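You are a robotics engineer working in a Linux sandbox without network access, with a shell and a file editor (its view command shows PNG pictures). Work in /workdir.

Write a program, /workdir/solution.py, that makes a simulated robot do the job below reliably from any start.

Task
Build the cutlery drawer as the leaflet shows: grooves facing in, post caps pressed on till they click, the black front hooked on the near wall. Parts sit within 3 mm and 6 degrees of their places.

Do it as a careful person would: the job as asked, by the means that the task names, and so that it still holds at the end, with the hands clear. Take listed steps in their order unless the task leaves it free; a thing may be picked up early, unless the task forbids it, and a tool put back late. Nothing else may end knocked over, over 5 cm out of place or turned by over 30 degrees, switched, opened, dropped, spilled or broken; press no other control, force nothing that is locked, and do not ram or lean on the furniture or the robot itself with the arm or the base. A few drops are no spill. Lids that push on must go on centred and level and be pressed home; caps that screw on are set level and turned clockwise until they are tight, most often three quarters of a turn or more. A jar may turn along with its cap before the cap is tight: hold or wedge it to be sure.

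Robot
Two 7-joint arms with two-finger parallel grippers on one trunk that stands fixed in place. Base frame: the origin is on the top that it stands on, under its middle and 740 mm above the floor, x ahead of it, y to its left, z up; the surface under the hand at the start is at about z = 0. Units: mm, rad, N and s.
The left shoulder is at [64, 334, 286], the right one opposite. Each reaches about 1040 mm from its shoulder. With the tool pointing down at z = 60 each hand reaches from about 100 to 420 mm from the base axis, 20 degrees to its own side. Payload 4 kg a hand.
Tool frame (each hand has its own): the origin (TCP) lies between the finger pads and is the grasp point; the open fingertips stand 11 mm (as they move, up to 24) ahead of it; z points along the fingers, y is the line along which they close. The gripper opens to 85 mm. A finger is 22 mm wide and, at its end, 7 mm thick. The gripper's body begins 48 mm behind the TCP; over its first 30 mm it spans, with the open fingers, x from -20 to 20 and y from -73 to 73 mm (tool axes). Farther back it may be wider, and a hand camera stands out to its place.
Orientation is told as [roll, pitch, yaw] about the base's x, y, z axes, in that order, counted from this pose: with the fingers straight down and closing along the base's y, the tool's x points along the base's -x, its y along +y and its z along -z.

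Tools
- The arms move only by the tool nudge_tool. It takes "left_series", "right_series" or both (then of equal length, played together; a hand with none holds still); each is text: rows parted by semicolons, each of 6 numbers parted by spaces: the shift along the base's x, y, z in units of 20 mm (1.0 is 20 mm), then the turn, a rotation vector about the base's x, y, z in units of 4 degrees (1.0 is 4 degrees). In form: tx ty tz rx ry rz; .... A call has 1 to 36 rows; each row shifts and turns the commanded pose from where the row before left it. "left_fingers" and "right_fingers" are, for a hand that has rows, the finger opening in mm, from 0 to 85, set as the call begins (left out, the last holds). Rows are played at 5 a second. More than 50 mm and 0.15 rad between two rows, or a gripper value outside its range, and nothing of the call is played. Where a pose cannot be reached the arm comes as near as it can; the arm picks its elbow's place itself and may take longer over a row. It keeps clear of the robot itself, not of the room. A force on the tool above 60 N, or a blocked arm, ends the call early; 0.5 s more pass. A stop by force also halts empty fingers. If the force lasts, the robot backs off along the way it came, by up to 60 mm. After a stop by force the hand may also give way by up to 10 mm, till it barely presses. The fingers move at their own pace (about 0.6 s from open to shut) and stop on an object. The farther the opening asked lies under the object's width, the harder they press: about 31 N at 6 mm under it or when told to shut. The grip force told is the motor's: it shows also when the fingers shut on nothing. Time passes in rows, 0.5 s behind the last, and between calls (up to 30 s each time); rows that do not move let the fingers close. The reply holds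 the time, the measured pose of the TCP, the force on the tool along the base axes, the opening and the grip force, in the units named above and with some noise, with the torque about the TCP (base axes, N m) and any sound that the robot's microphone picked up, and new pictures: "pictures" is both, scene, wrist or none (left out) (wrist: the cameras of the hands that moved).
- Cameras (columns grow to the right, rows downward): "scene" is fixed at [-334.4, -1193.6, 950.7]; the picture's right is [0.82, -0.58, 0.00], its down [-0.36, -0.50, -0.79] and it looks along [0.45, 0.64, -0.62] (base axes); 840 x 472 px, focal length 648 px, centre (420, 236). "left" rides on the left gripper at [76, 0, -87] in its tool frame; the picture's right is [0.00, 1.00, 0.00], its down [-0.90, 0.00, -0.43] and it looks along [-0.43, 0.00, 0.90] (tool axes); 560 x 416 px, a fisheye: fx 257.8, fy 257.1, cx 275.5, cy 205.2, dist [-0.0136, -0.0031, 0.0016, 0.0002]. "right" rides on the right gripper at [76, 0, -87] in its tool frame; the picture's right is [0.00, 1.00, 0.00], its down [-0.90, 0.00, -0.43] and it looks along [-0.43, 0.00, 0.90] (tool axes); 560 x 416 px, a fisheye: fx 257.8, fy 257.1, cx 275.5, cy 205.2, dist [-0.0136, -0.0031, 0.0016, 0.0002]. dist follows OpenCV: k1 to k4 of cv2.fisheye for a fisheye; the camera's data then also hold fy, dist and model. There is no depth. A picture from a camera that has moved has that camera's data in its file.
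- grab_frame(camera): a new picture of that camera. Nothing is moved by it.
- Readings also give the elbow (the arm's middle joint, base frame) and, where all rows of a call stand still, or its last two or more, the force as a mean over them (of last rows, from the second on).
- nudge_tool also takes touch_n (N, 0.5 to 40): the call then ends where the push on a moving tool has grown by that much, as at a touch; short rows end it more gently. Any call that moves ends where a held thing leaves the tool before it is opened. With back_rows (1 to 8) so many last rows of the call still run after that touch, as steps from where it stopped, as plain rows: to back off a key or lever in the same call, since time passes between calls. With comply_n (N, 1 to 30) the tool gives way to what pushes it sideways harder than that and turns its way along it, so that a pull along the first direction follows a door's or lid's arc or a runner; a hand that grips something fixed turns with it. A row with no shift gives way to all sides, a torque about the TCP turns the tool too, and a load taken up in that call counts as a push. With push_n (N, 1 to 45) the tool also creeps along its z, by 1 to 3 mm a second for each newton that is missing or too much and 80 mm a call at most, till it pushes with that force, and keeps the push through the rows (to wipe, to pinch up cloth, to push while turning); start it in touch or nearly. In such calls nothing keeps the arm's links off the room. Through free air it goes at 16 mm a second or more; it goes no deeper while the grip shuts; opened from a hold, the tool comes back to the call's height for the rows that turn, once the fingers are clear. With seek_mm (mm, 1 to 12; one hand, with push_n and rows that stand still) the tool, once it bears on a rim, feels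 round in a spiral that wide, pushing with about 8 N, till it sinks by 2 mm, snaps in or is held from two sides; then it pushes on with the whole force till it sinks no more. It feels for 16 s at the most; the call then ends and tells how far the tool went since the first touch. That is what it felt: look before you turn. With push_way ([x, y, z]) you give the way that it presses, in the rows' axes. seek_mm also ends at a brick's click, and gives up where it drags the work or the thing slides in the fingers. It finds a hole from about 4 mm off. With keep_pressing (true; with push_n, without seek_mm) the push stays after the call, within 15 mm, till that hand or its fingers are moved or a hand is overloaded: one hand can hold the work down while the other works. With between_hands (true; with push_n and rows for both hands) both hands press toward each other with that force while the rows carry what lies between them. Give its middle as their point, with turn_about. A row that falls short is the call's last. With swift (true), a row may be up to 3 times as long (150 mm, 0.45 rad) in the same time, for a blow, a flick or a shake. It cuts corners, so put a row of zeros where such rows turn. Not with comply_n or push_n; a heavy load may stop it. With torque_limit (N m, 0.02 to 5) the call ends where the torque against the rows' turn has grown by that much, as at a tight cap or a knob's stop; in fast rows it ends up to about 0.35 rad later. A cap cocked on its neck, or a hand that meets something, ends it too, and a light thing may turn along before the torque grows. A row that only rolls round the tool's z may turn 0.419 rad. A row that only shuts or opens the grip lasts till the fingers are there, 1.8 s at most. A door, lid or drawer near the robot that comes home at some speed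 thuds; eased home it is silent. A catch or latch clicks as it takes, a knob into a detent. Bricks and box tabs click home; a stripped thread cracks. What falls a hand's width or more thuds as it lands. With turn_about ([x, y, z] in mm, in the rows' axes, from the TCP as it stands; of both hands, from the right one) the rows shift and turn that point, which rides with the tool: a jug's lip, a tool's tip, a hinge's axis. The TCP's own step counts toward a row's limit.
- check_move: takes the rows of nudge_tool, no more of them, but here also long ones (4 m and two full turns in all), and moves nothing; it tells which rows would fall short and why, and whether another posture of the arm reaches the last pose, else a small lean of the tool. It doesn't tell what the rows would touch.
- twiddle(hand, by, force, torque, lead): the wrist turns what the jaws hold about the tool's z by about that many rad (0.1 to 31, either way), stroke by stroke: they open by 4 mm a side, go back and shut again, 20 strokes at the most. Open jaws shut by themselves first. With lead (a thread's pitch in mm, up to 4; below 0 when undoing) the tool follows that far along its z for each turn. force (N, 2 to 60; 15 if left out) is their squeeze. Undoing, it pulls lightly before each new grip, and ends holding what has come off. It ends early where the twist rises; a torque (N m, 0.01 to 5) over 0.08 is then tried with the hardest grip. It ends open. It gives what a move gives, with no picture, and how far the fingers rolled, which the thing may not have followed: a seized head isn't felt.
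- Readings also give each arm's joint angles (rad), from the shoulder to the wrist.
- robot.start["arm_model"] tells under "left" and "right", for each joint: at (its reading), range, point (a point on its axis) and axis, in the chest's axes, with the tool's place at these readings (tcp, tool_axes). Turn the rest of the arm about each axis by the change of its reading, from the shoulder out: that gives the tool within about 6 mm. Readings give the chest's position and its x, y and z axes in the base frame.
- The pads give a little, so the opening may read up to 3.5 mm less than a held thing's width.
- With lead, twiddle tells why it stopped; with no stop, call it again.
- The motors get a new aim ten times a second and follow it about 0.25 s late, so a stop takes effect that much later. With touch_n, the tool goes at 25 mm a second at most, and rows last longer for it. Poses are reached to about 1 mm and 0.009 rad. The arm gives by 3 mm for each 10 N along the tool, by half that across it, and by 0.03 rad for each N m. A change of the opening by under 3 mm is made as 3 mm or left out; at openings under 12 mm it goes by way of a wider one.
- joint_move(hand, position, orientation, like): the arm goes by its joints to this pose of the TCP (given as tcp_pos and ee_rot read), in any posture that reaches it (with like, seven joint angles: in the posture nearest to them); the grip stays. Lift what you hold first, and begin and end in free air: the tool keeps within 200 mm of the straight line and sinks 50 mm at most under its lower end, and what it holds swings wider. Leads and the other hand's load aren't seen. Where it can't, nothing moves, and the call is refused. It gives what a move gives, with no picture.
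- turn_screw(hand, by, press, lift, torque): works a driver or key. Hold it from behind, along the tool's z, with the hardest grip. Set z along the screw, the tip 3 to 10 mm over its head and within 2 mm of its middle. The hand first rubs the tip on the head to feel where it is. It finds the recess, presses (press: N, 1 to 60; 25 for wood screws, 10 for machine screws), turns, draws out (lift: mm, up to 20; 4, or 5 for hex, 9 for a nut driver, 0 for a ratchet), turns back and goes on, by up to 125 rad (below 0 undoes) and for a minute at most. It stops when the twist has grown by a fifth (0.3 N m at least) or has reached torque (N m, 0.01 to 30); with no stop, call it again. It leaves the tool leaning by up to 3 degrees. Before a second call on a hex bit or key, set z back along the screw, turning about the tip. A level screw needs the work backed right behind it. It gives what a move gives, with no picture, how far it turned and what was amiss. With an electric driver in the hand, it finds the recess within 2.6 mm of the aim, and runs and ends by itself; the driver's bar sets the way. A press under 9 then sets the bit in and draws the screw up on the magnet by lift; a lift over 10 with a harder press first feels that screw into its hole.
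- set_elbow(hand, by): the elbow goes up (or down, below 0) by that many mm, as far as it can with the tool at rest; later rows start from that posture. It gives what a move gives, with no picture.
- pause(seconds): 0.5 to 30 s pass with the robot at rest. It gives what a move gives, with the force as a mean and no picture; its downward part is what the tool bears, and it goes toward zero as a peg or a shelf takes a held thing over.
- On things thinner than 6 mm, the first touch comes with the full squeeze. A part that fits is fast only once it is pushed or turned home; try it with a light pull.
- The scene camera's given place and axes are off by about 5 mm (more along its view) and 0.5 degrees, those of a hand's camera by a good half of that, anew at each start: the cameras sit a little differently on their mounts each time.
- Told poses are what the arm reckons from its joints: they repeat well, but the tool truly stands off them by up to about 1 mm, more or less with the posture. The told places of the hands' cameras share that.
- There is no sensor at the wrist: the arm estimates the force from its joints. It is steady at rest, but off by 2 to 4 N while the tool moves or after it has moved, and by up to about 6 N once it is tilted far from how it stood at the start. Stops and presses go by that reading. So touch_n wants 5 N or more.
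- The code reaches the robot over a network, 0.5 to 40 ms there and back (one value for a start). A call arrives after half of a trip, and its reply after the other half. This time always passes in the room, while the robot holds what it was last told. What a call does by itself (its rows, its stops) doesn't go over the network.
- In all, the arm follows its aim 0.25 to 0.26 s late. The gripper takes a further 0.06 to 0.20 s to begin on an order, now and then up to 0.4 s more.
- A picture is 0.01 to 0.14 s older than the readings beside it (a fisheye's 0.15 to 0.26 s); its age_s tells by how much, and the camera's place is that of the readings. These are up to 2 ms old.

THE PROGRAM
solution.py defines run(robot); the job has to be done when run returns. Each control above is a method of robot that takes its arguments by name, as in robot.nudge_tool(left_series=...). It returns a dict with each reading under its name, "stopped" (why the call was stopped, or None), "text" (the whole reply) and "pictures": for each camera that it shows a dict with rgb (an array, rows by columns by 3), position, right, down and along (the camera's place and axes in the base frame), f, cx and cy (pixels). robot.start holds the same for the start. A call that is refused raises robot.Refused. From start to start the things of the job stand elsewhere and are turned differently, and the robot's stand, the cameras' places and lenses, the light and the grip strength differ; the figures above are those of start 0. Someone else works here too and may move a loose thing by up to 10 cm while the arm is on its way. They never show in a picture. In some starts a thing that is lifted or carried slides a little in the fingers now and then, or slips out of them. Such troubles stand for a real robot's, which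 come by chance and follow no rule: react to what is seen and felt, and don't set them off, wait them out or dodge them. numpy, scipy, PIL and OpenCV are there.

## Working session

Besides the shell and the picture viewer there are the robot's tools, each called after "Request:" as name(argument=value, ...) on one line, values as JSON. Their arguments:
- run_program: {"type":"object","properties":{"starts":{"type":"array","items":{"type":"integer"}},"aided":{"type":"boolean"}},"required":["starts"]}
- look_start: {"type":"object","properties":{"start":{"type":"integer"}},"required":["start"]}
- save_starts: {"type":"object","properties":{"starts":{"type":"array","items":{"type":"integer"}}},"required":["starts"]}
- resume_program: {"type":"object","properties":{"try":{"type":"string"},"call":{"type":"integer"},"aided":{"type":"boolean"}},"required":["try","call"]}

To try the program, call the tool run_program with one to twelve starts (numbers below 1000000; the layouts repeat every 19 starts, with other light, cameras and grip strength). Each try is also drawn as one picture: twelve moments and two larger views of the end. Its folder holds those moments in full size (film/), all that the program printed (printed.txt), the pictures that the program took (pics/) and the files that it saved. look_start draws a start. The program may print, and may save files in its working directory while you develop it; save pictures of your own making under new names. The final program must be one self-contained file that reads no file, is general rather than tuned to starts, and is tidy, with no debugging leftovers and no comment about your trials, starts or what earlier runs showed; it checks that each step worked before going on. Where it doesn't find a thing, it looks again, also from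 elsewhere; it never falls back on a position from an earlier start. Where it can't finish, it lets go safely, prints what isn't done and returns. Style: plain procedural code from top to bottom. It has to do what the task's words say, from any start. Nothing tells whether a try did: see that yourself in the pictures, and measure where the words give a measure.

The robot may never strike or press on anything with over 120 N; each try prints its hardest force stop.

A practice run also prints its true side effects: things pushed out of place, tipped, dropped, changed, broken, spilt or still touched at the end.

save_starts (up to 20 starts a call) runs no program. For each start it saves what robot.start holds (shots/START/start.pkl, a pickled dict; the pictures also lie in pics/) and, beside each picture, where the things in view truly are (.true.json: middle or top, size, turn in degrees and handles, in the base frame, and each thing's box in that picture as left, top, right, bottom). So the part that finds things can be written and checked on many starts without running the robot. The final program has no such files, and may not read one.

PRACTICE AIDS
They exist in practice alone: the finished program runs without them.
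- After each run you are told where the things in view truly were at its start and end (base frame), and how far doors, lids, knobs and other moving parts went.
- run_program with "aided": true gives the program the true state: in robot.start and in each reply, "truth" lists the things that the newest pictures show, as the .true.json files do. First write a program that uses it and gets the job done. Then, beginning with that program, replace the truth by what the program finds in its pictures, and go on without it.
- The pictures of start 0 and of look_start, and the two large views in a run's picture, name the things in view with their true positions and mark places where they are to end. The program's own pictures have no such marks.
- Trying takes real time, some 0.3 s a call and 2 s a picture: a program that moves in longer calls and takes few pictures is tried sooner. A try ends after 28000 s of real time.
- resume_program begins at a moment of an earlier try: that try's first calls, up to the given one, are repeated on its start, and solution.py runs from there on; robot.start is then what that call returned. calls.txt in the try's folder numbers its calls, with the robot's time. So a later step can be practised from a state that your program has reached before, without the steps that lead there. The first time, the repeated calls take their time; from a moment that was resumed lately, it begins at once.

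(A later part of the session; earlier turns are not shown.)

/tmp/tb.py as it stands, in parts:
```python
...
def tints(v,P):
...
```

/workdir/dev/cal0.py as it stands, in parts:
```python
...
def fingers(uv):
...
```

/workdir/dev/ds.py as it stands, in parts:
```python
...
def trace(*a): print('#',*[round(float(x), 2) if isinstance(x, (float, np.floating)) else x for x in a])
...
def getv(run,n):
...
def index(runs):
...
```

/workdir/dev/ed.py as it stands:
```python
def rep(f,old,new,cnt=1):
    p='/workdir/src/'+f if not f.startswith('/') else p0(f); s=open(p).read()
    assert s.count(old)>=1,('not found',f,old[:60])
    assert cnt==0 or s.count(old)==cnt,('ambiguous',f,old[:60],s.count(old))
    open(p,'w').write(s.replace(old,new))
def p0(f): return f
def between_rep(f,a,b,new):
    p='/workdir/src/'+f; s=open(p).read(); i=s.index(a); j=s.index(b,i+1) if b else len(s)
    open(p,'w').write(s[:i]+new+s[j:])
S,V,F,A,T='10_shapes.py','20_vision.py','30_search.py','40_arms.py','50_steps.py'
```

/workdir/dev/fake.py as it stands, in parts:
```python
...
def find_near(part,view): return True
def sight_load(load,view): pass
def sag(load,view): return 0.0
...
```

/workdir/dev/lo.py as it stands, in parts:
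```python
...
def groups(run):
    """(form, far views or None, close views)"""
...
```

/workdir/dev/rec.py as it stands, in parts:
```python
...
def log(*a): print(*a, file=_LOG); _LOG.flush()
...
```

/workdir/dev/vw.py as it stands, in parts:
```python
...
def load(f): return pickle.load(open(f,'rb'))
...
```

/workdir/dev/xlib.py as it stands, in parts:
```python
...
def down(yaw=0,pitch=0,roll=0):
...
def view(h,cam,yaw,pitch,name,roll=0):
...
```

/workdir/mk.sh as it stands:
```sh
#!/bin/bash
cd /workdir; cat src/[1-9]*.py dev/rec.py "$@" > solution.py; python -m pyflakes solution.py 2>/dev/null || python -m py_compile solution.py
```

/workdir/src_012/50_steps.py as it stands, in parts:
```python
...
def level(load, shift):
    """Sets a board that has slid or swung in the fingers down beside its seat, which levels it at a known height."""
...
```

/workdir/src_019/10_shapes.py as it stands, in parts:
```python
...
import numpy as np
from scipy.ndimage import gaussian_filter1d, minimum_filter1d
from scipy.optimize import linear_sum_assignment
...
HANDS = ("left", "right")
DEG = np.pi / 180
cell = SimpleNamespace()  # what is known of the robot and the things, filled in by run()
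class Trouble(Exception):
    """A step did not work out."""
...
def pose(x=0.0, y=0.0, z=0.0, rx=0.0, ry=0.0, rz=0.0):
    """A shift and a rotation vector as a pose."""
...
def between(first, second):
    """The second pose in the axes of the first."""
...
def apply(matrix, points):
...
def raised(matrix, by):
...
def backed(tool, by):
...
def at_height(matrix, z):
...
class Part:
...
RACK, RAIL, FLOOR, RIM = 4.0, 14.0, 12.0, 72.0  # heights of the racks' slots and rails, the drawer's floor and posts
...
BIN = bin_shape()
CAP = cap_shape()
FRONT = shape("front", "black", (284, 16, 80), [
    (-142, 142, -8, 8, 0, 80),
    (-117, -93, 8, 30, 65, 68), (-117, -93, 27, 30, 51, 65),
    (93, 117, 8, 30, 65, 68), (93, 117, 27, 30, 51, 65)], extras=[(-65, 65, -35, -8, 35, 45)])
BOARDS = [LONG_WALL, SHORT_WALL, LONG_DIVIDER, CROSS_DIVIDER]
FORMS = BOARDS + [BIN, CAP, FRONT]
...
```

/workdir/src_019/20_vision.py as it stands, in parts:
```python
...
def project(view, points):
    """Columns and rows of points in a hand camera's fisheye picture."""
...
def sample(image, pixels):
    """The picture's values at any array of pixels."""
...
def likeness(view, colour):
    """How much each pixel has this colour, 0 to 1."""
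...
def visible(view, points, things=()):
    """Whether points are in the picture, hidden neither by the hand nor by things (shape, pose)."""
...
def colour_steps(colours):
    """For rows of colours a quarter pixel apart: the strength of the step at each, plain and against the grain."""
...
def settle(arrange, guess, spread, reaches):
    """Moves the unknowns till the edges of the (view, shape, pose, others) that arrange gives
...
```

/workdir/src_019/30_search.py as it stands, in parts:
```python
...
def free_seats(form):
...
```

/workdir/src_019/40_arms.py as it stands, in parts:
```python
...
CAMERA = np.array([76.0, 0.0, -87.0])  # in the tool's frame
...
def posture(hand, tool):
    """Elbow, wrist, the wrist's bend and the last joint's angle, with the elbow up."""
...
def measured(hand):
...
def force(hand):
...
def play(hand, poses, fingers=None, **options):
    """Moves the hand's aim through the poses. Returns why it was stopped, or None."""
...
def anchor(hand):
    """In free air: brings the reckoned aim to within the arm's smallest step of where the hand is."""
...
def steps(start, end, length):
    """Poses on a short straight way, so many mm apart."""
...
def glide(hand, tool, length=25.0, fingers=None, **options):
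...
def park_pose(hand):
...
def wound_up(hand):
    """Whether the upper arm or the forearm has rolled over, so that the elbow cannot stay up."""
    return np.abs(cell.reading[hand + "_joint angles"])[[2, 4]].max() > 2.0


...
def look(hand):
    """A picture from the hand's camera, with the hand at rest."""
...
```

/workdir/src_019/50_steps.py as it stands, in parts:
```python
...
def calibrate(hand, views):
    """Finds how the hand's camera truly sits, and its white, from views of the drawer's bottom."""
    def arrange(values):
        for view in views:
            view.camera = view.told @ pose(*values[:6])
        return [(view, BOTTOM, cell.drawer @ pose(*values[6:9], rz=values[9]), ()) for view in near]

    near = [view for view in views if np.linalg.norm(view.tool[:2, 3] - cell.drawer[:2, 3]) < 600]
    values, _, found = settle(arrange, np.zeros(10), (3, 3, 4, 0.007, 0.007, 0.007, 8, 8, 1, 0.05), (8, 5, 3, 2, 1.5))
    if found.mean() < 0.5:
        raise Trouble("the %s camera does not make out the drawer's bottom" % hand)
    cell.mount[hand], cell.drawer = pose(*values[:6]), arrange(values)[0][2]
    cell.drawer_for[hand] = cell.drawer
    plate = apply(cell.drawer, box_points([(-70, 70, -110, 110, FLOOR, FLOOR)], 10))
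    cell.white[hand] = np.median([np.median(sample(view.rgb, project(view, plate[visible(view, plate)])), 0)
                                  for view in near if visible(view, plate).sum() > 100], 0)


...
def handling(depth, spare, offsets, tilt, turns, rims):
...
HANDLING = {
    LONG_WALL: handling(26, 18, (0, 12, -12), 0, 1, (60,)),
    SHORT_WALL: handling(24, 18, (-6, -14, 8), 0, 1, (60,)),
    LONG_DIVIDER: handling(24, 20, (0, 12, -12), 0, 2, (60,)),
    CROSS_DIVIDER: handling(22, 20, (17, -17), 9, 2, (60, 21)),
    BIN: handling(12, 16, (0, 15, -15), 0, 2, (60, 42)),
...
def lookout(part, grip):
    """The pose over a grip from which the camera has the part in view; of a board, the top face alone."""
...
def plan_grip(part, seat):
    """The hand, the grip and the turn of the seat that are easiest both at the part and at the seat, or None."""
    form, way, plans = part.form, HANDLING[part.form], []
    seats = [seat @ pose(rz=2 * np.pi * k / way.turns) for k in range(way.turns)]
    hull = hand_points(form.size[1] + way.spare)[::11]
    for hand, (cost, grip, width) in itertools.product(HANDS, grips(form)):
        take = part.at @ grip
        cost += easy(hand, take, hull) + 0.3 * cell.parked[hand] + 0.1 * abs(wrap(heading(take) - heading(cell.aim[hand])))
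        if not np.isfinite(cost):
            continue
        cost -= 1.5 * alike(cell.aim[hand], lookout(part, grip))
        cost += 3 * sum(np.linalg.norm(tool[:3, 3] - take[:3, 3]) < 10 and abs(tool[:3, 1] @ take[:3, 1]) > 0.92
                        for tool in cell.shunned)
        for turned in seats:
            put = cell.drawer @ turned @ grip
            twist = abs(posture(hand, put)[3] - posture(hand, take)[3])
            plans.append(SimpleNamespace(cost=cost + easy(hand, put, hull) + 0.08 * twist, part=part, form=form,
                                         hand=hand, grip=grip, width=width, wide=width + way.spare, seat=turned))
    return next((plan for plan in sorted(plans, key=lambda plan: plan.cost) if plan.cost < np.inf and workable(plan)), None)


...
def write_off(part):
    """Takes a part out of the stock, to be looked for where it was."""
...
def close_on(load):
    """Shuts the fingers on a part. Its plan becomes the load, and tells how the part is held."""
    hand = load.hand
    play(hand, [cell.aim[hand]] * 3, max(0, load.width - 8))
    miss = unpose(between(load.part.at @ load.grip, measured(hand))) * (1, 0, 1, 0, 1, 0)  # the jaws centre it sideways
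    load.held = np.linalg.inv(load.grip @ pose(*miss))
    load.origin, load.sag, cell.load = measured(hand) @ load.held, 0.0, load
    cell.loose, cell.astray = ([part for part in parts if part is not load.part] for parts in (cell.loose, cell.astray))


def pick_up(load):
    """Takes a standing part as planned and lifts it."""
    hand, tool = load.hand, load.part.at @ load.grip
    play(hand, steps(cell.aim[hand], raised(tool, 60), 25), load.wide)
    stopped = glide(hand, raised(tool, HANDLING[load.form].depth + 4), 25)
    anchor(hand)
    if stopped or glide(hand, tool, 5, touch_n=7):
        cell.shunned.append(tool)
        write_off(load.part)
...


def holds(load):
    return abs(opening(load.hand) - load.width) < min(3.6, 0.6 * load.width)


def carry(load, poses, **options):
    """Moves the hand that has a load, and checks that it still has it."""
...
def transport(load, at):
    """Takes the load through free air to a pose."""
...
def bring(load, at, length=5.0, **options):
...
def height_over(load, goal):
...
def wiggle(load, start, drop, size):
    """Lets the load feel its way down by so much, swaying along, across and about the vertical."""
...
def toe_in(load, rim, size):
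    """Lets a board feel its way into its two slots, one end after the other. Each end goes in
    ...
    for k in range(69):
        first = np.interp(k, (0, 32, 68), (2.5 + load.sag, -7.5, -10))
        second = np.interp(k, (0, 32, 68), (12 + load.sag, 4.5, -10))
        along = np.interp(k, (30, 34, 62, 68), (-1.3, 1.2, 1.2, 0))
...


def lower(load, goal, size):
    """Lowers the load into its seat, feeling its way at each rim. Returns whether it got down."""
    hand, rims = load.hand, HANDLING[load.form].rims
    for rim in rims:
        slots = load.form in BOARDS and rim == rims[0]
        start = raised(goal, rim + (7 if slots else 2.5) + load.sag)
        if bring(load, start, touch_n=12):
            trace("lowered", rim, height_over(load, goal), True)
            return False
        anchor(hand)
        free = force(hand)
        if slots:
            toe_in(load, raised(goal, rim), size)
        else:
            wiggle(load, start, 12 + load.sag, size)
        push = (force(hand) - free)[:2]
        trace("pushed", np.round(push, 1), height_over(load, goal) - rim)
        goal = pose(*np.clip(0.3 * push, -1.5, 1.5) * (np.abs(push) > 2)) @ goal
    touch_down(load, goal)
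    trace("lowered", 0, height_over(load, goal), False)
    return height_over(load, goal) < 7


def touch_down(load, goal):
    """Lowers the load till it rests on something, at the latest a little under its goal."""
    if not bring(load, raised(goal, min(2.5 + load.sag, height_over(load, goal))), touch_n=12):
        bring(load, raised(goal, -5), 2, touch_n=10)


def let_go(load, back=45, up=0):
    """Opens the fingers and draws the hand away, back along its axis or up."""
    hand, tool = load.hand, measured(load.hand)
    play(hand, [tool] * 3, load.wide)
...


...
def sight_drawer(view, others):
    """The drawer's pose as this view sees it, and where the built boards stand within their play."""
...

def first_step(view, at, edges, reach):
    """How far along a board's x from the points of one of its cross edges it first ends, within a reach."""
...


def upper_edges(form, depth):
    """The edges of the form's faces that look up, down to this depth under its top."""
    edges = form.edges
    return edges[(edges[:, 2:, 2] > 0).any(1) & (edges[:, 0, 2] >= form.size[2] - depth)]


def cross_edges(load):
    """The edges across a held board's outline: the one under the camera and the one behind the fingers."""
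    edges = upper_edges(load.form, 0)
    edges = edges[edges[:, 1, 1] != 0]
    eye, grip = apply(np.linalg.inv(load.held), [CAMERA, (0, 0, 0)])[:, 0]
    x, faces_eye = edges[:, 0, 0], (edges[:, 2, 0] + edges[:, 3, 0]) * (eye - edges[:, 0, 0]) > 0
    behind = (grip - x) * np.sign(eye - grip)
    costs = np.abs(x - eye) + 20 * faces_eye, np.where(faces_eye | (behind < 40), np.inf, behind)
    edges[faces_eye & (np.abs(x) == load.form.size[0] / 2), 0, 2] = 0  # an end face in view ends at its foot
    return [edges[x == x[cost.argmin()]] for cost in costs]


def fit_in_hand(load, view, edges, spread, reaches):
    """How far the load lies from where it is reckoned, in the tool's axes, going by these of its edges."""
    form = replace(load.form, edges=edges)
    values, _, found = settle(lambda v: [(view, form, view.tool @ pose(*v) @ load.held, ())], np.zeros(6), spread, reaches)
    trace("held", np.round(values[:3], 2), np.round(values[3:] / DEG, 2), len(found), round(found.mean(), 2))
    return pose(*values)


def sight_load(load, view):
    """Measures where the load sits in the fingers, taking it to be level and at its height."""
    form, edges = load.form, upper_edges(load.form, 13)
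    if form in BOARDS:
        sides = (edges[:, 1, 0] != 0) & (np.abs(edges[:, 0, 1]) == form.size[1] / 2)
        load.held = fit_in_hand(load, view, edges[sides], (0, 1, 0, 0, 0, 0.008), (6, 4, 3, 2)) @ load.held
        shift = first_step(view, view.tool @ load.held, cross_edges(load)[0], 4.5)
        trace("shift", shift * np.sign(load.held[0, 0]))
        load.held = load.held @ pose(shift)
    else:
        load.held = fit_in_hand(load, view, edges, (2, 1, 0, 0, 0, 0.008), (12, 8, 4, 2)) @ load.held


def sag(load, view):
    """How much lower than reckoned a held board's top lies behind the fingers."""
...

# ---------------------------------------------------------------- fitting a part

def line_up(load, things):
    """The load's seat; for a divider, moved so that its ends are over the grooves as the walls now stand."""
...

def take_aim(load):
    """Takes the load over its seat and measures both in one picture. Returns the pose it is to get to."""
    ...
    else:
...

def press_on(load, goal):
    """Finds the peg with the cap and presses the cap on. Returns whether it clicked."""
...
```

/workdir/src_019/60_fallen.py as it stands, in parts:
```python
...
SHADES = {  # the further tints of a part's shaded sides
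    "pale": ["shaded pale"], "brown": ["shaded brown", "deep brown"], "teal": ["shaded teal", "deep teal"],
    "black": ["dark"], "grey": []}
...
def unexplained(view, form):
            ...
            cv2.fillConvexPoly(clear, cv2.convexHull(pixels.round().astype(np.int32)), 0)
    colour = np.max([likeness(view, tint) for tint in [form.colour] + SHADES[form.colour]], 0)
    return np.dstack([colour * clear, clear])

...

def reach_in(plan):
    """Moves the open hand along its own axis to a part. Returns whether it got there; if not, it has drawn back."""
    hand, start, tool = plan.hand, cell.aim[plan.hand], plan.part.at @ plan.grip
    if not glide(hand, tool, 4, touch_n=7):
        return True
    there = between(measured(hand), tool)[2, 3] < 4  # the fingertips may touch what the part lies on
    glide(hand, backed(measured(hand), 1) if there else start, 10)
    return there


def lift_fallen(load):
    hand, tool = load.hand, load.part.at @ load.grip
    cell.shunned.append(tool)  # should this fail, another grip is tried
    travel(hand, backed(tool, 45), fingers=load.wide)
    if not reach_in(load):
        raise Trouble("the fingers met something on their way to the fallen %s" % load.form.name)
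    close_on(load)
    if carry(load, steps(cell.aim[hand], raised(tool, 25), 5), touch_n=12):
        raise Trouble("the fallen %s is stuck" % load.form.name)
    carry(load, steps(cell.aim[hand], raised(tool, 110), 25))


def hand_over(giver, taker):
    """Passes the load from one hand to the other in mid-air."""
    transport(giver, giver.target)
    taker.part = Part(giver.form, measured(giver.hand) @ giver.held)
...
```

```bash
cd /workdir; cat > /tmp/e.py <<'EOF'
exec(open('/workdir/dev/ed.py').read())
rep(T,'''    values, _, found = settle(arrange, np.zeros(10), (3, 3, 4, 0.007, 0.007, 0.007, 8, 8, 1, 0.05), (8, 5, 3, 2, 1.5))
''','''    values, _, found = settle(arrange, np.zeros(10), (3, 3, 4, 0.007, 0.007, 0.007, 8, 8, 1, 0.05),
                              (12, 12, 12, 8, 8, 8, 5, 5, 3, 3, 2, 1.5))
''')
rep(T,"handling(22, 20, (17, -17), 9, 2, (60, 21))","handling(22, 20, (21, -17), -9, 2, (60, 21))")
rep(T,'''    load.origin, load.sag, cell.load = measured(hand) @ load.held, 0.0, load''','''    load.origin, cell.load = measured(hand) @ load.held, load''')
between_rep(T,'def pick_up(load):','def holds(load):','''def reach_in(plan):
    """Moves the open hand the last of the way to a part. Returns whether it got there; if not, it has drawn back."""
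    hand, start, tool = plan.hand, cell.aim[plan.hand], plan.part.at @ plan.grip
    if not glide(hand, tool, 4, touch_n=7):
        return True
    there = between(measured(hand), tool)[2, 3] < 4  # the fingertips may touch what the part stands on or beside
    glide(hand, backed(measured(hand), 1) if there else start, 10)
    return there


def pick_up(load):
    """Takes a standing part as planned and lifts it."""
    hand, tool = load.hand, load.part.at @ load.grip
    play(hand, steps(cell.aim[hand], raised(tool, 60), 25), load.wide)
    stopped = glide(hand, raised(tool, HANDLING[load.form].depth + 4), 25)
    anchor(hand)
    if stopped or not reach_in(load):
        cell.shunned.append(tool)
        write_off(load.part)
        raise Trouble("the fingers met something on their way to the %s" % load.form.name)
    close_on(load)
    carry(load, steps(cell.aim[hand], raised(tool, 20), 7) + steps(raised(tool, 20), raised(tool, 100), 27))


''')
between_rep('60_fallen.py','def reach_in(plan):','def lift_fallen(load):','')
rep(T,'''(2.5 + load.sag, -7.5, -10)''','(2.5, -7.5, -10)')
rep(T,'''(12 + load.sag, 4.5, -10)''','(12, 4.5, -10)')
between_rep(T,'def lower(load, goal, size):','def let_go(','''def lower(load, goal, size):
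    """Lowers the load into its seat, feeling its way at each rim. Returns whether it got down."""
    hand, rims = load.hand, HANDLING[load.form].rims
    for rim in rims:
        slots = load.form in BOARDS and rim == rims[0]
        start = raised(goal, rim + (7 if slots else 2.5))
        if bring(load, start, touch_n=12):
            trace("lowered", rim, height_over(load, goal), True)
            return False
        anchor(hand)
        free = force(hand)
        if slots:
            toe_in(load, raised(goal, rim), size)
        else:
            wiggle(load, start, 12, size)
        push = (force(hand) - free)[:2]
        trace("pushed", np.round(push, 1), height_over(load, goal) - rim)
        if height_over(load, goal) > rim - 4:
            return False
        goal = pose(*np.clip(0.3 * push, -1.5, 1.5) * (np.abs(push) > 2)) @ goal
    touch_down(load, goal)
    trace("lowered", 0, height_over(load, goal), False)
    return height_over(load, goal) < (3 if load.form in BOARDS else 7)


def touch_down(load, goal):
    """Lowers the load till it rests on something, at the latest a little under its goal."""
    if not bring(load, raised(goal, min(2.5, height_over(load, goal))), touch_n=12):
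        bring(load, raised(goal, -5), 2, touch_n=10)


''')
between_rep(T,'def first_step(','# ---------------------------------------------------------------- fitting a part','''def upper_edges(form, depth):
    """The edges of the form's faces that look up, down to this depth under its top."""
    edges = form.edges
    return edges[(edges[:, 2:, 2] > 0).any(1) & (edges[:, 0, 2] >= form.size[2] - depth)]


def cross_edge(load):
    """The middle and the outward direction of the edge across a held board's outline that lies under the camera."""
    edges = upper_edges(load.form, 0)
    edges = edges[edges[:, 1, 1] != 0]
    x, outward = edges[:, 0, 0], (edges[:, 2] + edges[:, 3]) * (1, 1, 0)
    ahead = apply(np.linalg.inv(load.held), CAMERA)[0] - x
    faces_eye = outward[:, 0] * ahead > 0
    best = np.argmin(np.abs(ahead) + 20 * faces_eye)
    middle = edges[x == x[best], 0].mean(0)
    middle[2] *= not (faces_eye[best] and abs(x[best]) == load.form.size[0] / 2)  # an end face in view ends at its foot
    return middle, outward[best]


def shift_along(load, view):
    """How far along its x a held board lies from where it is reckoned: where it first ends, going outward."""
    (middle, outward), at = cross_edge(load), view.tool @ load.held
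    points = middle + np.outer((-0.8, -0.4, 0, 0.4, 0.8), (0, 1, 0))
    if not visible(view, apply(at, points)).all():
        return 0.0
    scale = np.linalg.norm(np.diff(project(view, apply(at, [middle, middle + outward])), axis=0))
    shifts = np.arange(-18 * scale, 18 * scale) / 4 / scale
    colours = sample(view.rgb, project(view, apply(at, points[:, None] + shifts[:, None] * outward))).mean(0)
    if middle[2] == 0:  # an end face has shadows on it, but is warmer than what lies beyond its foot
        warmth = np.log(colours / cell.white[view.hand] + 0.05) @ (1, 0, -1)
        return shifts[gaussian_filter1d(warmth, 4, order=1).argmin()] * outward[0]
    contrast = colour_steps(colours[None])[1][0]
    capped = np.minimum(contrast, 2.5)
    peaks = (contrast[12:-1] >= contrast[11:-2]) & (contrast[12:-1] > contrast[13:])
    merit = peaks * (capped[12:-1] - np.maximum.accumulate(capped)[:-13])
    best = 12 + merit.argmax()
    best += contrast[best:best + 14].argmax() if contrast[best:best + 14].max() > 3 * contrast[best] else 0
    return shifts[best] * outward[0]


def sight_load(load, views):
    """Measures where the load sits in the fingers, taking it to be level."""
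    form, edges = load.form, upper_edges(load.form, 13)
    spread, reaches = (1.5, 1, 3 * (form is not FRONT), 0, 0, 0.008), (12, 8, 4, 2)
    if form in BOARDS:  # first by its sides, then by an edge across it
        edges = edges[(edges[:, 1, 0] != 0) & (np.abs(edges[:, 0, 1]) == form.size[1] / 2)]
        spread, reaches = (0, 1, 0, 0, 0, 0.008), (6, 4, 3, 2)
    seen = replace(form, edges=edges)
    values, _, found = settle(lambda v: [(view, seen, view.tool @ pose(*v) @ load.held, ()) for view in views],
                              np.zeros(6), spread, reaches)
    trace("held", np.round(values[:3], 2), np.round(values[3:] / DEG, 2), len(found), round(found.mean(), 2))
    load.held = pose(*values) @ load.held
    if form in BOARDS:
        trace("shift", np.round([shift_along(load, view) * np.sign(load.held[0, 0]) for view in views], 1))
        load.held = load.held @ pose(np.median([shift_along(load, view) for view in views]))


''')
between_rep(T,'def take_aim(load):','def press_on(','''def feel_height(load, goal):
    """Rests a held board lightly on the rim beside its slots, which tells how far it has slid down in the fingers."""
    rim = at_height(goal, RIM) @ pose(0, 9)
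    bring(load, raised(rim, height_over(load, rim)))
    bring(load, raised(rim, -4.5), 2, touch_n=8)
    slid = height_over(load, rim)
    trace("sag", slid)
    load.held = load.held @ pose(z=-max(slid, 0))
    bring(load, raised(rim, 12))
    if not -2.5 < slid < 9:
        raise Trouble("the %s has slid in the fingers" % load.form.name)


def take_aim(load):
    """Takes the load over its seat and measures both in one picture. Returns the pose it is to get to.
    A board is seen against three backgrounds, and the front is held clear of the posts."""
    form, views = load.form, []
    hover = at_height(cell.drawer_for[load.hand] @ load.seat, 102)
    shifts = [(4, -12, 4), (-4, 19, 4), (0, 9, -5)] if form in BOARDS else [(0, -3.5 * (form is FRONT), 0)]
    transport(load, hover @ pose(*shifts[0]))
    for shift in shifts:
        bring(load, hover @ pose(*shift), 12)
        views.append(look(load.hand))
    sight_load(load, views)
    goal = line_up(load, sight_drawer(views[-1], [(form, views[-1].tool @ load.held)]))
    if form in BOARDS:
        feel_height(load, goal)
        sight_load(load, views)
    return goal


''')
rep(A,'''"""Whether the upper arm or the forearm has rolled over, so that the elbow cannot stay up."""
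    return np.abs(cell.reading[hand + "_joint angles"])[[2, 4]].max() > 2.0''','''"""Whether the shoulder, the upper arm or the forearm has rolled over, so that the elbow cannot stay up."""
    return np.abs(cell.reading[hand + "_joint angles"])[[0, 2, 4]].max() > 2.0''')
EOF
python /tmp/e.py; ./mk.sh; grep -n "sag" src/*.py; python - <<'EOF'
import glob,re,numpy as np
rows=[]
for f in glob.glob('/workdir/runs/01[56789]_*/log.txt'):
    for l in open(f):
        m=re.match(r'\s+[\d.]+ ([lr]) \d+ to \[(.*?)\] err \[(.*?)\]',l)
        if not m: continue
        to,e=(np.array(x.split(),float) for x in m.groups()[1:]); p=to+e
        o=np.array([64,-334 if m[1]=='l' else 334]); d=np.linalg.norm(p[:2]-o)
        if d<185: rows.append((round(d),round(np.linalg.norm(e)),m[1],np.round(p).tolist(),f.split('/')[3]))
rows.sort()
seen=set()
for r in rows:
    k=(r[4],r[1]>5)
    if k not in seen: seen.add(k); print(r)
EOF
```

```text
src/50_steps.py:491:    trace("sag", slid)
(91, 1, 'l', [155.0, -327.0, 98.0], '019_start75')
(94, 1, 'l', [152.0, -304.0, 28.0], '016_start41')
(98, 0, 'l', [127.0, -258.0, 89.0], '016_start40')
(99, 1, 'l', [127.0, -257.0, 45.0], '015_start21')
(108, 0, 'l', [170.0, -316.0, 28.0], '019_start72')
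(111, 1, 'l', [173.0, -313.0, 28.0], '015_start34')
(124, 2, 'l', [132.0, -230.0, 97.0], '016_start46')
(125, 1, 'l', [132.0, -229.0, 28.0], '018_start65')
(126, 1, 'l', [133.0, -228.0, 45.0], '015_start27')
(126, 1, 'r', [129.0, 226.0, 29.0], '016_start43')
(127, 1, 'l', [170.0, -263.0, 89.0], '019_start76')
(130, 1, 'l', [172.0, -262.0, 98.0], '015_start19')
(135, 92, 'l', [187.0, -276.0, 139.0], '019_start76')
(138, 0, 'r', [170.0, 246.0, 134.0], '019_start73')
(139, 1, 'r', [165.0, 239.0, 97.0], '016_start50')
(144, 0, 'l', [185.0, -255.0, 82.0], '018_start62')
(145, 0, 'r', [192.0, 266.0, 28.0], '019_start71')
(145, 1, 'l', [168.0, -233.0, 29.0], '018_start59')
(148, 0, 'r', [192.0, 260.0, 27.0], '016_start51')
(148, 1, 'l', [160.0, -221.0, 65.0], '018_start61')
(149, 33, 'r', [172.0, 230.0, 125.0], '018_start54')
(150, 1, 'r', [172.0, 230.0, 131.0], '018_start54')
(152, 1, 'l', [154.0, -212.0, 144.0], '016_start42')
(153, 1, 'l', [156.0, -211.0, 124.0], '015_start23')
(166, 1, 'r', [222.0, 282.0, 96.0], '019_start74')
(167, 0, 'r', [218.0, 269.0, 43.0], '019_start77')
(167, 215, 'r', [186.0, 220.0, 134.0], '016_start42')
(178, 0, 'r', [234.0, 280.0, 27.0], '019_start66')
(178, 10, 'r', [112.0, 162.0, 68.0], '018_start58')
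(179, 1, 'r', [112.0, 161.0, 68.0], '018_start58')
(182, 1, 'r', [237.0, 276.0, 86.0], '016_start48')
```

```bash
cd /workdir; cat > /tmp/s.py <<'EOF'
exec(open('/workdir/dev/ds.py').read())
trace=lambda *a:None
def clear(hand,tool):
    other=HANDS[hand=='left']; e2=posture(other,park_pose(other))[0]; A=np.linspace(cell.shoulder[other],e2,30)
    e,w,_,_=posture(hand,tool); B=np.vstack([np.linspace(e,w,20),np.linspace(w,tool[:3,3]-100*tool[:3,2],10)])
    return cKDTree(A).query(B)[0].min()
v=getv('019_start76',104); print([(p.form.name,np.round(p.at[:3,3])) for p in cell.loose])
part=Part(CAP,pose(190,-360,0)); cell.loose=[p for p in cell.loose if np.linalg.norm(p.at[:2,3]-(190,-360))>20]+[part]
for s in free_seats(CAP):
    p=plan_grip(part,s); t=lookout(part,p.grip); print(p.hand,np.round(t[:3,3]),np.round(t[:3,2],2),round(p.cost,1),clear(p.hand,t),clear(p.hand,pose(-4,91,43)@t))
runs=[os.path.basename(d) for d in sorted(glob.glob('/workdir/runs/01[56789]_*'))]; R=[]
for run,n,tag,*_ in index(runs):
    if tag in('approach',):
        d=pickle.load(open(f'/workdir/runs/{run}/v%03d.pkl'%n,'rb')); R.append((round(clear(d['hand'],d['tool'])),run,n,d['hand'],np.round(d['tool'][:3,3]).tolist()))
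for r in sorted(R)[:8]: print(r)
EOF
OMP_NUM_THREADS=1 python /tmp/s.py
```

```text
[('post cap', array([ 190., -357.,   -0.])), ('post cap', array([ 156., -421.,   -0.])), ('front', array([215.,  45.,   4.])), ('post cap', array([186., 166.,  -0.]))]
right [ 200. -360.   98.] [-0.41 -0.   -0.91] 4.0 719.4540632977995 626.5927201389528
left [ 190. -360.   96.] [ 0. -0. -1.] 2.2 104.41328766292311 132.54963893388495
right [ 200. -360.   98.] [-0.41 -0.   -0.91] 4.0 719.4540632977995 626.5927201389528
(99, '016_start40', 52, 'left', [185.0, -358.0, 96.0])
(105, '015_start21', 80, 'left', [188.0, -358.0, 96.0])
(116, '019_start75', 81, 'left', [160.0, -265.0, 96.0])
(128, '016_start43', 50, 'right', [194.0, 289.0, 97.0])
(139, '019_start72', 105, 'left', [171.0, -315.0, 97.0])
(141, '019_start73', 100, 'right', [173.0, 245.0, 96.0])
(143, '015_start34', 64, 'left', [175.0, -314.0, 98.0])
(143, '016_start51', 57, 'right', [193.0, 261.0, 96.0])
```

```bash
cd /workdir; cat > /tmp/e.py <<'EOF'
exec(open('/workdir/dev/ed.py').read())
rep(T,'''        cost += 3 * sum(np.linalg.norm(tool[:3, 3] - take[:3, 3]) < 10 and abs(tool[:3, 1] @ take[:3, 1]) > 0.92
                        for tool in cell.shunned)''','''        cost += sum(1 + 2 * (abs(tool[:3, 1] @ take[:3, 1]) > 0.92) for tool in cell.shunned
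                    if np.linalg.norm(tool[:3, 3] - take[:3, 3]) < 8)''')
EOF
python /tmp/e.py; cat > /tmp/s.py <<'EOF'
exec(open('/workdir/dev/ds.py').read())
import re
trace=lambda *a:None
runs=[os.path.basename(d) for d in sys.argv[1:]]
for run in runs:
    n=None; out=run[9:]; last=None
    for l in open(f'/workdir/runs/{run}/log.txt'):
        if l.startswith('  view'): n=int(l.split()[1])
        if l.startswith('# built'): last=n
        if l.startswith('=====') and last and 'drill' not in l:
            k=int(l.split()[1]); f,seat=pickle.load(open(f'/workdir/runs/{run}/s%02d.pkl'%k,'rb'))['built'][-1]; form=FORMS[f]; v=getv(run,last); last=None
            if form not in BOARDS: continue
            things = sight_drawer(v, [(form, cell.drawer @ seat)]); res=[]
            for lift,lean in ((0,0),(20,0),(10,1),(10,-1),(20,1),(20,-1)):
                start=seat@pose(z=lift,ry=lean*2*lift/form.size[0])
                values, _, found = settle(lambda x: [(v, form, things[0][1] @ start @ pose(*x), things)], np.zeros(6), (1, 0.7, 3, 0.003, 0.02, 0.005), (6, 4, 3, 2, 2))
                at=between(seat,start@pose(*values)); res.append((found.mean(),at[2,3]+abs(at[2,0])*form.size[0]/2))
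            alt=max([r for r in res[1:] if r[1]>5] or [(0,0)])
            out+=' %s%.2f/%.2f'%('!!' if alt[0]>res[0][0]-.1 else '',res[0][0],alt[0])
    print(out,flush=True)
EOF
export OMP_NUM_THREADS=1; (python /tmp/s.py runs/016_* > /tmp/a.txt & python /tmp/s.py runs/019_* > /tmp/b.txt; wait); cat /tmp/a.txt /tmp/b.txt
```

```text
40 0.95/0.64 0.96/0.58 !!0.97/0.96 !!0.96/0.96 !!0.90/0.91 !!0.97/0.98 !!0.92/0.87 0.88/0.65
41 0.98/0.62 0.99/0.62 !!0.96/0.93 0.96/0.84 0.88/0.71 0.98/0.64 !!0.93/0.91 !!0.96/0.94
42 0.96/0.67 0.95/0.61 !!0.76/0.80 0.97/0.85 0.83/0.71 !!0.85/0.84 0.87/0.76 !!0.92/0.89
43 0.96/0.60 0.96/0.65 !!0.87/0.89 0.98/0.86 0.90/0.76 !!0.75/0.78 !!0.91/0.91 !!0.92/0.90
44 0.96/0.56 0.97/0.57 !!0.84/0.80 !!0.93/0.89
45 0.97/0.66 0.98/0.59 !!0.90/0.91 !!0.89/0.80 0.92/0.67 0.91/0.62 !!0.83/0.83 !!0.93/0.92
46 0.96/0.53 0.97/0.62 !!0.87/0.87 !!0.86/0.83 !!0.89/0.89 !!0.79/0.80 0.93/0.66 !!0.95/0.94
47 0.94/0.57 0.98/0.62 !!0.91/0.83 !!0.93/0.91
48 0.96/0.58 0.96/0.57 !!0.90/0.93 !!0.96/0.92 0.91/0.71 !!0.99/0.98 !!0.79/0.86 !!0.94/0.97
49 0.96/0.54 0.98/0.58 !!0.90/0.88 !!0.93/0.89 !!0.87/0.88 !!0.91/0.93 0.90/0.67 0.94/0.61
50 0.96/0.56 0.97/0.58 !!0.94/0.95 !!0.88/0.86 !!0.88/0.87 !!0.97/0.97 !!0.96/0.95 !!0.93/0.91
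51 0.98/0.59 0.96/0.59 !!0.92/0.94 !!0.92/0.94 0.89/0.70 !!0.98/0.96 !!0.95/0.93 !!0.96/0.94
66 0.98/0.60 0.98/0.63 !!0.90/0.94 !!0.96/0.89 0.93/0.77 !!0.97/0.97 !!0.99/0.98 !!0.93/0.95
67 0.98/0.54 0.98/0.57 !!0.95/0.93 !!0.99/0.96 !!0.89/0.90 !!0.97/0.97 !!0.94/0.92 !!0.96/0.94
68 0.91/0.60 1.00/0.67 !!0.97/0.97 !!0.93/0.91 !!0.90/0.91 !!0.60/0.82 !!0.94/0.94 !!0.95/0.97
69 0.96/0.68 0.96/0.63 !!0.95/0.91 !!0.97/0.89 !!0.85/0.76 !!0.74/0.77 !!0.94/0.96 !!0.96/0.96
70 0.96/0.59 0.96/0.57
71 0.96/0.54 0.95/0.62 !!0.87/0.79 !!0.91/0.89 !!0.86/0.89 !!0.95/0.96 0.90/0.75 0.87/0.65
72 0.96/0.56 0.94/0.59 !!0.92/0.91 !!0.75/0.73 0.86/0.71 !!0.96/0.91 !!0.97/0.95 !!0.92/0.95
73 0.96/0.63 0.97/0.62 !!0.97/0.97 !!0.92/0.89 !!0.95/0.93 !!0.98/0.98 !!0.98/0.98 !!0.97/0.98
74 0.97/0.59 0.97/0.62 !!0.86/0.76 0.96/0.65 !!0.88/0.89 !!0.97/0.97 !!0.79/0.80 0.85/0.71
75 0.98/0.62 0.99/0.63 !!0.97/0.91 !!0.99/0.89 !!0.88/0.90 0.94/0.74 0.92/0.68 !!0.95/0.95
76 0.97/0.65 0.97/0.60 !!0.93/0.93 !!0.83/0.83 !!0.92/0.93 !!0.84/0.83 !!0.94/0.93 !!0.97/0.93
77 0.95/0.66 1.00/0.60 !!0.81/0.71 0.94/0.65 !!0.91/0.91 !!0.97/0.95 !!0.77/0.78 !!0.91/0.89
```

```bash
cd /workdir; cat dev/lo.py; export OMP_NUM_THREADS=1; A="019_start71:47,51,55,75 019_start72:85,89,93 019_start75:47,51,67"; B="019_start66:47,63 019_start68:55,59,63,65,83 019_start69:61,87 019_start74:49"; (python dev/lo.py $A > /tmp/a.txt & python dev/lo.py $B > /tmp/b.txt; wait); cat /tmp/a.txt /tmp/b.txt | cut -c1-200
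```

```text
# offline: the locate calls of runs.  usage: lo.py RUN[:lastview,...]
exec(open('/workdir/dev/ds.py').read())
import re
VERB=os.environ.get('V')
LINES=[]
def trace(*a):
    if a[0] in('colour','located') or VERB: LINES.append(' '.join(str(round(float(x),2) if isinstance(x,(float,np.floating)) else x) for x in a))
def groups(run):
    """(form, far views or None, close views)"""
    cur=[]; out=[]; far=None; L=list(open(f'/workdir/runs/{run}/log.txt')); pend=None
    for l in L:
        m=re.match(r'\s+view (\d+) look_round',l)
        if m:
            if pend: far=pend; pend=None
            cur.append(int(m[1]))
        if l.startswith('# colour') and cur: pend=cur; cur=[]
        if l.startswith('# located') and pend:
            form=[f for f in FORMS if l.startswith('# located '+f.name+' ')][0]
            out.append((form,far,pend)); far=pend=None
    return out
def short(s): return re.sub(r'\s+',' ',s).replace('[ ','[').replace('. ',' ').replace('.]',']')
def truths(V,form):
    out=[]
    for v in V:
        for t in v.d['truth'] or []:
            if t['name']==TN[form] and 'centre' in t: out.append(t)
    return out
def known(t,form):
    return any(f is form and np.linalg.norm(apply(a,(0,0,form.size[2]/2))-t['centre'])<10 for f,a in scenery())
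def check(run,form,far,near,show=False):
    t0=time.process_time(); LINES.clear(); txt=''
    if far:
        V=[getv(run,n) for n in far]; place=np.mean([v.camera[:3,3] for v in V],0)*(1,1,0)
        f=likely_poses(form,colour_maps(form,V),place,(230,230))[0]; m=middle_of(f)
        T=[t for t in truths(V,form) if not known(t,form)]
        txt='far %s %.2f miss %s'%(np.round(m),f.score,T and min(np.round(np.linalg.norm(t['centre']-m)) for t in T))
    V=[getv(run,n) for n in near]; m2=np.mean([v.camera[:3,3] for v in V],0)*(1,1,0)
    part=pin_down(form,V,m if far and np.linalg.norm((m-m2)[:2])<60 else m2,np.array([0,0,1.]))
    T=truths(V,form)
    c=middle_of(part); t=min(T,key=lambda t:np.linalg.norm(t['centre']-c)) if T else None
    P=apply(part.at,form.edges[:,0] if form is CAP else box_points(form.bulk,300))
    if VERB: print('\n'.join(map(short,LINES)))
    bad=not t or np.linalg.norm(c-t['centre'])>7 or min(abs(lean_of(part.at)/DEG-t['tilt']),abs(180-lean_of(part.at)/DEG-t['tilt']) if form.cuts else 999)>12
    print(short('%s %s:%d %s %s| %s t%.0f s%.2f c%s z%s | true d%s t%s z%s cpu %.0f'%('XX' if bad else 'ok',run[4:],near[-1],form.name,txt,np.round(c),lean_of(part.at)/DEG,part.score,LINES[-1].split()[-1],np.round([P[:,2].min(),P[:,2].max()]),t and np.round(c-t['centre']),t and t['tilt'],t and np.round(t['foot_top_z']),time.process_time()-t0)),flush=True)
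    if show: save('t',grid([draw(v,[(form,part.at)],1,others=scenery()+[(form,part.at)]) if show==1 else draw(v,[(form,part.at)],3,crop=cropof(v,c),others=scenery()) for v in V],2))
    return part,V
def cropof(v,c):
    u=np.clip(project(v,c[None])[0],(90,70),(470,346)).astype(int); return u[0]-90,u[1]-70,u[0]+90,u[1]+70
if __name__=='__main__':
    only=os.environ.get('F')
    for a in sys.argv[1:]:
        run,_,ks=a.partition(':')
        for g in groups(run):
            if (not ks or str(g[2][-1]) in ks.split(',')) and (not only or g[0].name in only.split(',')): check(run,*g,show=int(os.environ.get('SHOW',0)))
ok start71:47 bin far [529 -34 33] 0.63 miss 4.0| [532 -32 29] t85 s1.22 c0.61 z[-2 59] | true d[0 -0 -1] t86 z[0 61] cpu 5
XX start71:51 bin | [446 -155 53] t135 s0.51 c0.32 z[-1 106] | true d[21 0 25] t0 z[0 56] cpu 4
XX start71:55 bin | [435 -117 43] t80 s0.26 c0.35 z[7 78] | true d[10 38 15] t0 z[0 56] cpu 4
XX start71:75 bin | [430 -156 29] t14 s0.51 c0.29 z[-5 63] | true d[5 -1 1] t0 z[0 56] cpu 4
ok start72:85 bin far [495 -543 32] 0.71 miss 2.0| [497 -541 29] t91 s1.04 c0.72 z[1 57] | true d[0 -0 -2] t90 z[3 58] cpu 5
XX start72:89 bin | [104 -89 27] t91 s1.10 c0.72 z[-1 55] | true d[-2 -4 -1] t180 z[0 56] cpu 4
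ok start72:93 bin | [104 -19 27] t90 s1.09 c0.72 z[-1 55] | true d[-0 1 -1] t90 z[0 55] cpu 4
ok start75:47 bin far [383 -380 89] 0.68 miss 4.0| [380 -381 87] t48 s1.16 c0.57 z[32 141] | true d[-0 -0 -0] t48 z[33 141] cpu 5
ok start75:51 bin | [379 -381 87] t48 s1.16 c0.55 z[32 141] | true d[0 -1 -0] t48 z[33 141] cpu 4
ok start75:67 bin far [13 -787 36] 0.64 miss 8.0| [15 -789 27] t90 s1.24 c0.64 z[-1 55] | true d[1 0 -1] t90 z[0 55] cpu 5
ok start66:47 bin far [422 -38 50] 0.64 miss 13.0| [426 -43 40] t90 s1.10 c0.68 z[-0 80] | true d[-1 -0 -0] t90 z[0 79] cpu 5
ok start66:63 bin far [329 -149 43] 0.67 miss 6.0| [328 -151 39] t89 s1.21 c0.56 z[1 77] | true d[-1 -0 1] t90 z[0 76] cpu 6
XX start68:55 bin far [434 147 77] 0.70 miss 5.0| [433 152 63] t92 s0.74 c0.67 z[34 92] | true d[-3 5 -9] t142 z[33 111] cpu 5
ok start68:59 bin | [435 147 76] t151 s1.20 c0.64 z[36 115] | true d[-1 -0 4] t142 z[33 111] cpu 4
ok start68:63 bin | [450 -154 31] t90 s1.12 c0.66 z[4 59] | true d[-3 2 3] t90 z[0 55] cpu 4
ok start68:65 bin | [424 -348 32] t4 s0.97 c0.57 z[1 63] | true d[0 -1 4] t0 z[0 56] cpu 2
ok start68:83 bin | [419 140 92] t125 s1.29 c0.59 z[37 147] | true d[-0 -1 0] t125 z[36 147] cpu 4
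ok start69:61 bin far [355 140 61] 0.74 miss 2.0| [355 140 60] t90 s1.21 c0.66 z[12 107] | true d[-1 -0 1] t90 z[12 107] cpu 6
ok start69:87 bin far [413 151 100] 0.71 miss 7.0| [415 149 95] t90 s1.20 c0.74 z[56 135] | true d[-1 1 1] t90 z[54 133] cpu 5
XX start74:49 bin far [102 13 48] 0.43 miss 21.0| [92 24 28] t0 s0.54 c0.42 z[-0 56] | true d[-8 15 -0] t0 z[0 56] cpu 5
```

```bash
cd /workdir; cat > /tmp/e.py <<'EOF'
exec(open('/workdir/dev/ed.py').read())
rep('60_fallen.py','''    colour = np.max([likeness(view, tint) for tint in [form.colour] + SHADES[form.colour]], 0)
''','''    tints = [likeness(view, tint) for tint in [form.colour] + SHADES[form.colour]]
    colour = np.max(tints, 0)
    if form is BIN:  # its inside may be too dark to have a colour
        rim = np.maximum(*tints[:2]) > 0.3
        colour = np.maximum(colour, binary_fill_holes(rim) * np.float32(0.7))
''')
rep(S,"from scipy.ndimage import gaussian_filter1d","from scipy.ndimage import binary_fill_holes, gaussian_filter1d")
EOF
python /tmp/e.py; export OMP_NUM_THREADS=1; A="019_start71:47,51,55,75 019_start72:85,89,93 019_start75:47,51,67"; B="019_start66:47,63 019_start68:55,59,63,65,83 019_start69:61,87 019_start74:49"; (python dev/lo.py $A > /tmp/a.txt & python dev/lo.py $B > /tmp/b.txt; wait); cat /tmp/a.txt /tmp/b.txt | cut -c1-200
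```

```text
ok start71:47 bin far [528 -34 32] 0.63 miss 2.0| [532 -32 28] t85 s1.24 c0.63 z[-2 59] | true d[0 -0 -2] t86 z[0 61] cpu 5
ok start71:51 bin | [425 -155 27] t1 s1.24 c0.56 z[-1 55] | true d[-0 -0 -1] t0 z[0 56] cpu 4
ok start71:55 bin | [425 -155 27] t0 s1.25 c0.57 z[-1 56] | true d[0 -0 -1] t0 z[0 56] cpu 4
ok start71:75 bin | [425 -155 27] t0 s1.23 c0.55 z[-1 55] | true d[-0 -0 -1] t0 z[0 56] cpu 4
ok start72:85 bin far [493 -542 36] 0.69 miss 6.0| [497 -541 29] t91 s1.04 c0.72 z[0 57] | true d[0 -0 -2] t90 z[3 58] cpu 5
XX start72:89 bin | [104 -89 27] t91 s1.09 c0.73 z[-1 55] | true d[-2 -4 -1] t180 z[0 56] cpu 4
ok start72:93 bin | [104 -19 27] t90 s1.10 c0.73 z[-1 55] | true d[-0 1 -1] t90 z[0 55] cpu 4
ok start75:47 bin far [382 -380 90] 0.71 miss 3.0| [380 -381 87] t48 s1.20 c0.58 z[32 141] | true d[-0 -0 -0] t48 z[33 141] cpu 5
ok start75:51 bin | [379 -381 87] t48 s1.20 c0.59 z[32 141] | true d[0 -1 -0] t48 z[33 141] cpu 5
ok start75:67 bin far [18 -787 40] 0.65 miss 13.0| [15 -789 27] t90 s1.25 c0.65 z[-1 55] | true d[1 0 -1] t90 z[0 55] cpu 5
ok start66:47 bin far [427 -43 47] 0.66 miss 7.0| [426 -43 40] t90 s1.11 c0.69 z[-0 80] | true d[-1 -0 -0] t90 z[0 79] cpu 6
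ok start66:63 bin far [332 -148 40] 0.68 miss 5.0| [328 -151 39] t89 s1.22 c0.55 z[1 76] | true d[-1 -0 1] t90 z[0 76] cpu 5
XX start68:55 bin far [435 146 75] 0.72 miss 3.0| [435 152 74] t42 s0.86 c0.69 z[35 114] | true d[-1 5 2] t142 z[33 111] cpu 6
ok start68:59 bin | [437 146 72] t143 s1.17 c0.66 z[28 116] | true d[1 -1 0] t142 z[33 111] cpu 4
ok start68:63 bin | [450 -154 31] t90 s1.13 c0.68 z[4 59] | true d[-3 2 3] t90 z[0 55] cpu 4
ok start68:65 bin | [424 -348 33] t4 s1.00 c0.65 z[2 64] | true d[0 -1 5] t0 z[0 56] cpu 2
XX start68:83 bin | [434 144 93] t51 s0.73 c0.62 z[38 147] | true d[15 3 1] t125 z[36 147] cpu 4
ok start69:61 bin far [354 141 67] 0.74 miss 8.0| [355 140 60] t90 s1.21 c0.67 z[12 107] | true d[-1 -0 1] t90 z[12 107] cpu 5
ok start69:87 bin far [416 148 95] 0.72 miss 1.0| [415 149 95] t90 s1.21 c0.75 z[56 135] | true d[-1 1 1] t90 z[54 133] cpu 5
ok start74:49 bin far [107 21 53] 0.51 miss 29.0| [99 9 28] t0 s1.14 c0.58 z[-0 57] | true d[-1 0 0] t0 z[0 56] cpu 5
```

```bash
cd /workdir; cat > /tmp/sl.py <<'EOF'
import glob,re,numpy as np,sys
tot=0
for f in sorted(glob.glob('/workdir/runs/%s_*/log.txt'%sys.argv[1])):
    form=None; prev=None; grab=None; n=0; out=[]
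    for l in open(f):
        if l.startswith('====='): form=' '.join(l.split()[2:-3])
        m=re.match(r'\s+([\d.]+) ([lr]) (\d+) to \[(.*?)\] err \[(.*?)\].* w ([\d.]+)',l)
        if not m: continue
        t=float(m[1]); p=np.array(m[4].split(),float)+np.array(m[5].split(),float); w=float(m[6])
        if prev and m[3]=='3' and prev[2]-w>8 and np.linalg.norm(prev[1]-p)<3: grab=(t,p); n+=1
        if 'left the tool' in l and grab: out.append('%s dt%.1f up%d xy%d'%(form[:7],t-grab[0]-.5,p[2]-grab[1][2],np.linalg.norm((p-grab[1])[:2])))
        prev=(t,p,w)
    tot+=n
    if out: print(f.split('/')[3],n,'; '.join(out))
print(tot)
EOF
python /tmp/sl.py '01[56789]'
```

```text
015_start24 4 long wa dt2.6 up104 xy47
015_start25 17 post ca dt2.4 up108 xy86
016_start42 24 long wa dt1.5 up100 xy0; long di dt1.4 up100 xy0; post ca dt1.9 up106 xy0; front dt1.2 up79 xy0
016_start45 10 bin dt6.0 up108 xy266
016_start49 21 long wa dt1.1 up87 xy0; long wa dt1.0 up93 xy0; long wa dt1.0 up81 xy0
018_start56 16 long di dt1.2 up99 xy0
018_start58 14 long wa dt12.7 up107 xy367; long wa dt7.8 up104 xy330
018_start65 13 post ca dt0.4 up9 xy0
019_start68 17 bin dt5.0 up115 xy338; bin dt8.3 up117 xy563
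019_start69 25 bin dt5.8 up105 xy458; bin dt6.3 up105 xy491; bin dt7.2 up105 xy490; bin dt6.5 up105 xy492
019_start70 22 short w dt15.8 up112 xy223; short w dt1.2 up99 xy0
019_start72 26 cross d dt1.0 up81 xy0; cross d dt2.6 up104 xy126; bin dt1.3 up100 xy0; bin dt14.4 up-164 xy698
019_start73 20 post ca dt0.8 up60 xy0
019_start77 19 bin dt1.3 up100 xy1
676
```

```bash
cd /workdir; sed -i 's/^def sight_load(load,view): pass/def sight_load(load,views): pass\ndef feel_height(load,goal): pass/; /^def sag(/d' dev/fake.py; ./mk.sh; export OMP_NUM_THREADS=1; (python dev/fake.py 0 5 > /tmp/a.txt 2>&1 &  python dev/fake.py 1 3 > /tmp/b.txt 2>&1; wait); cat /tmp/a.txt /tmp/b.txt | cut -c1-220
```

```text
0 r0 l0 r5 r0 r0 r0 r0 r5 r0 r0 l9 r24 l5 r24 l0 | t 666 cpu 22
5 l0 l5 l0 l0 l0 r9 l5 l0 lp24 l0 l16 r0 r24 r0 l5 | t 630 cpu 17
1 l0 l0 l0 l0 l0 l9 l9 l5 l0 r0 l9 r0 r5 r0 l0 | t 634 cpu 23
3 r0 l0 r5 r0 r0 r0 r0 r5 r0 r0 l16 r24 l5 r24 l0 | t 663 cpu 15
```

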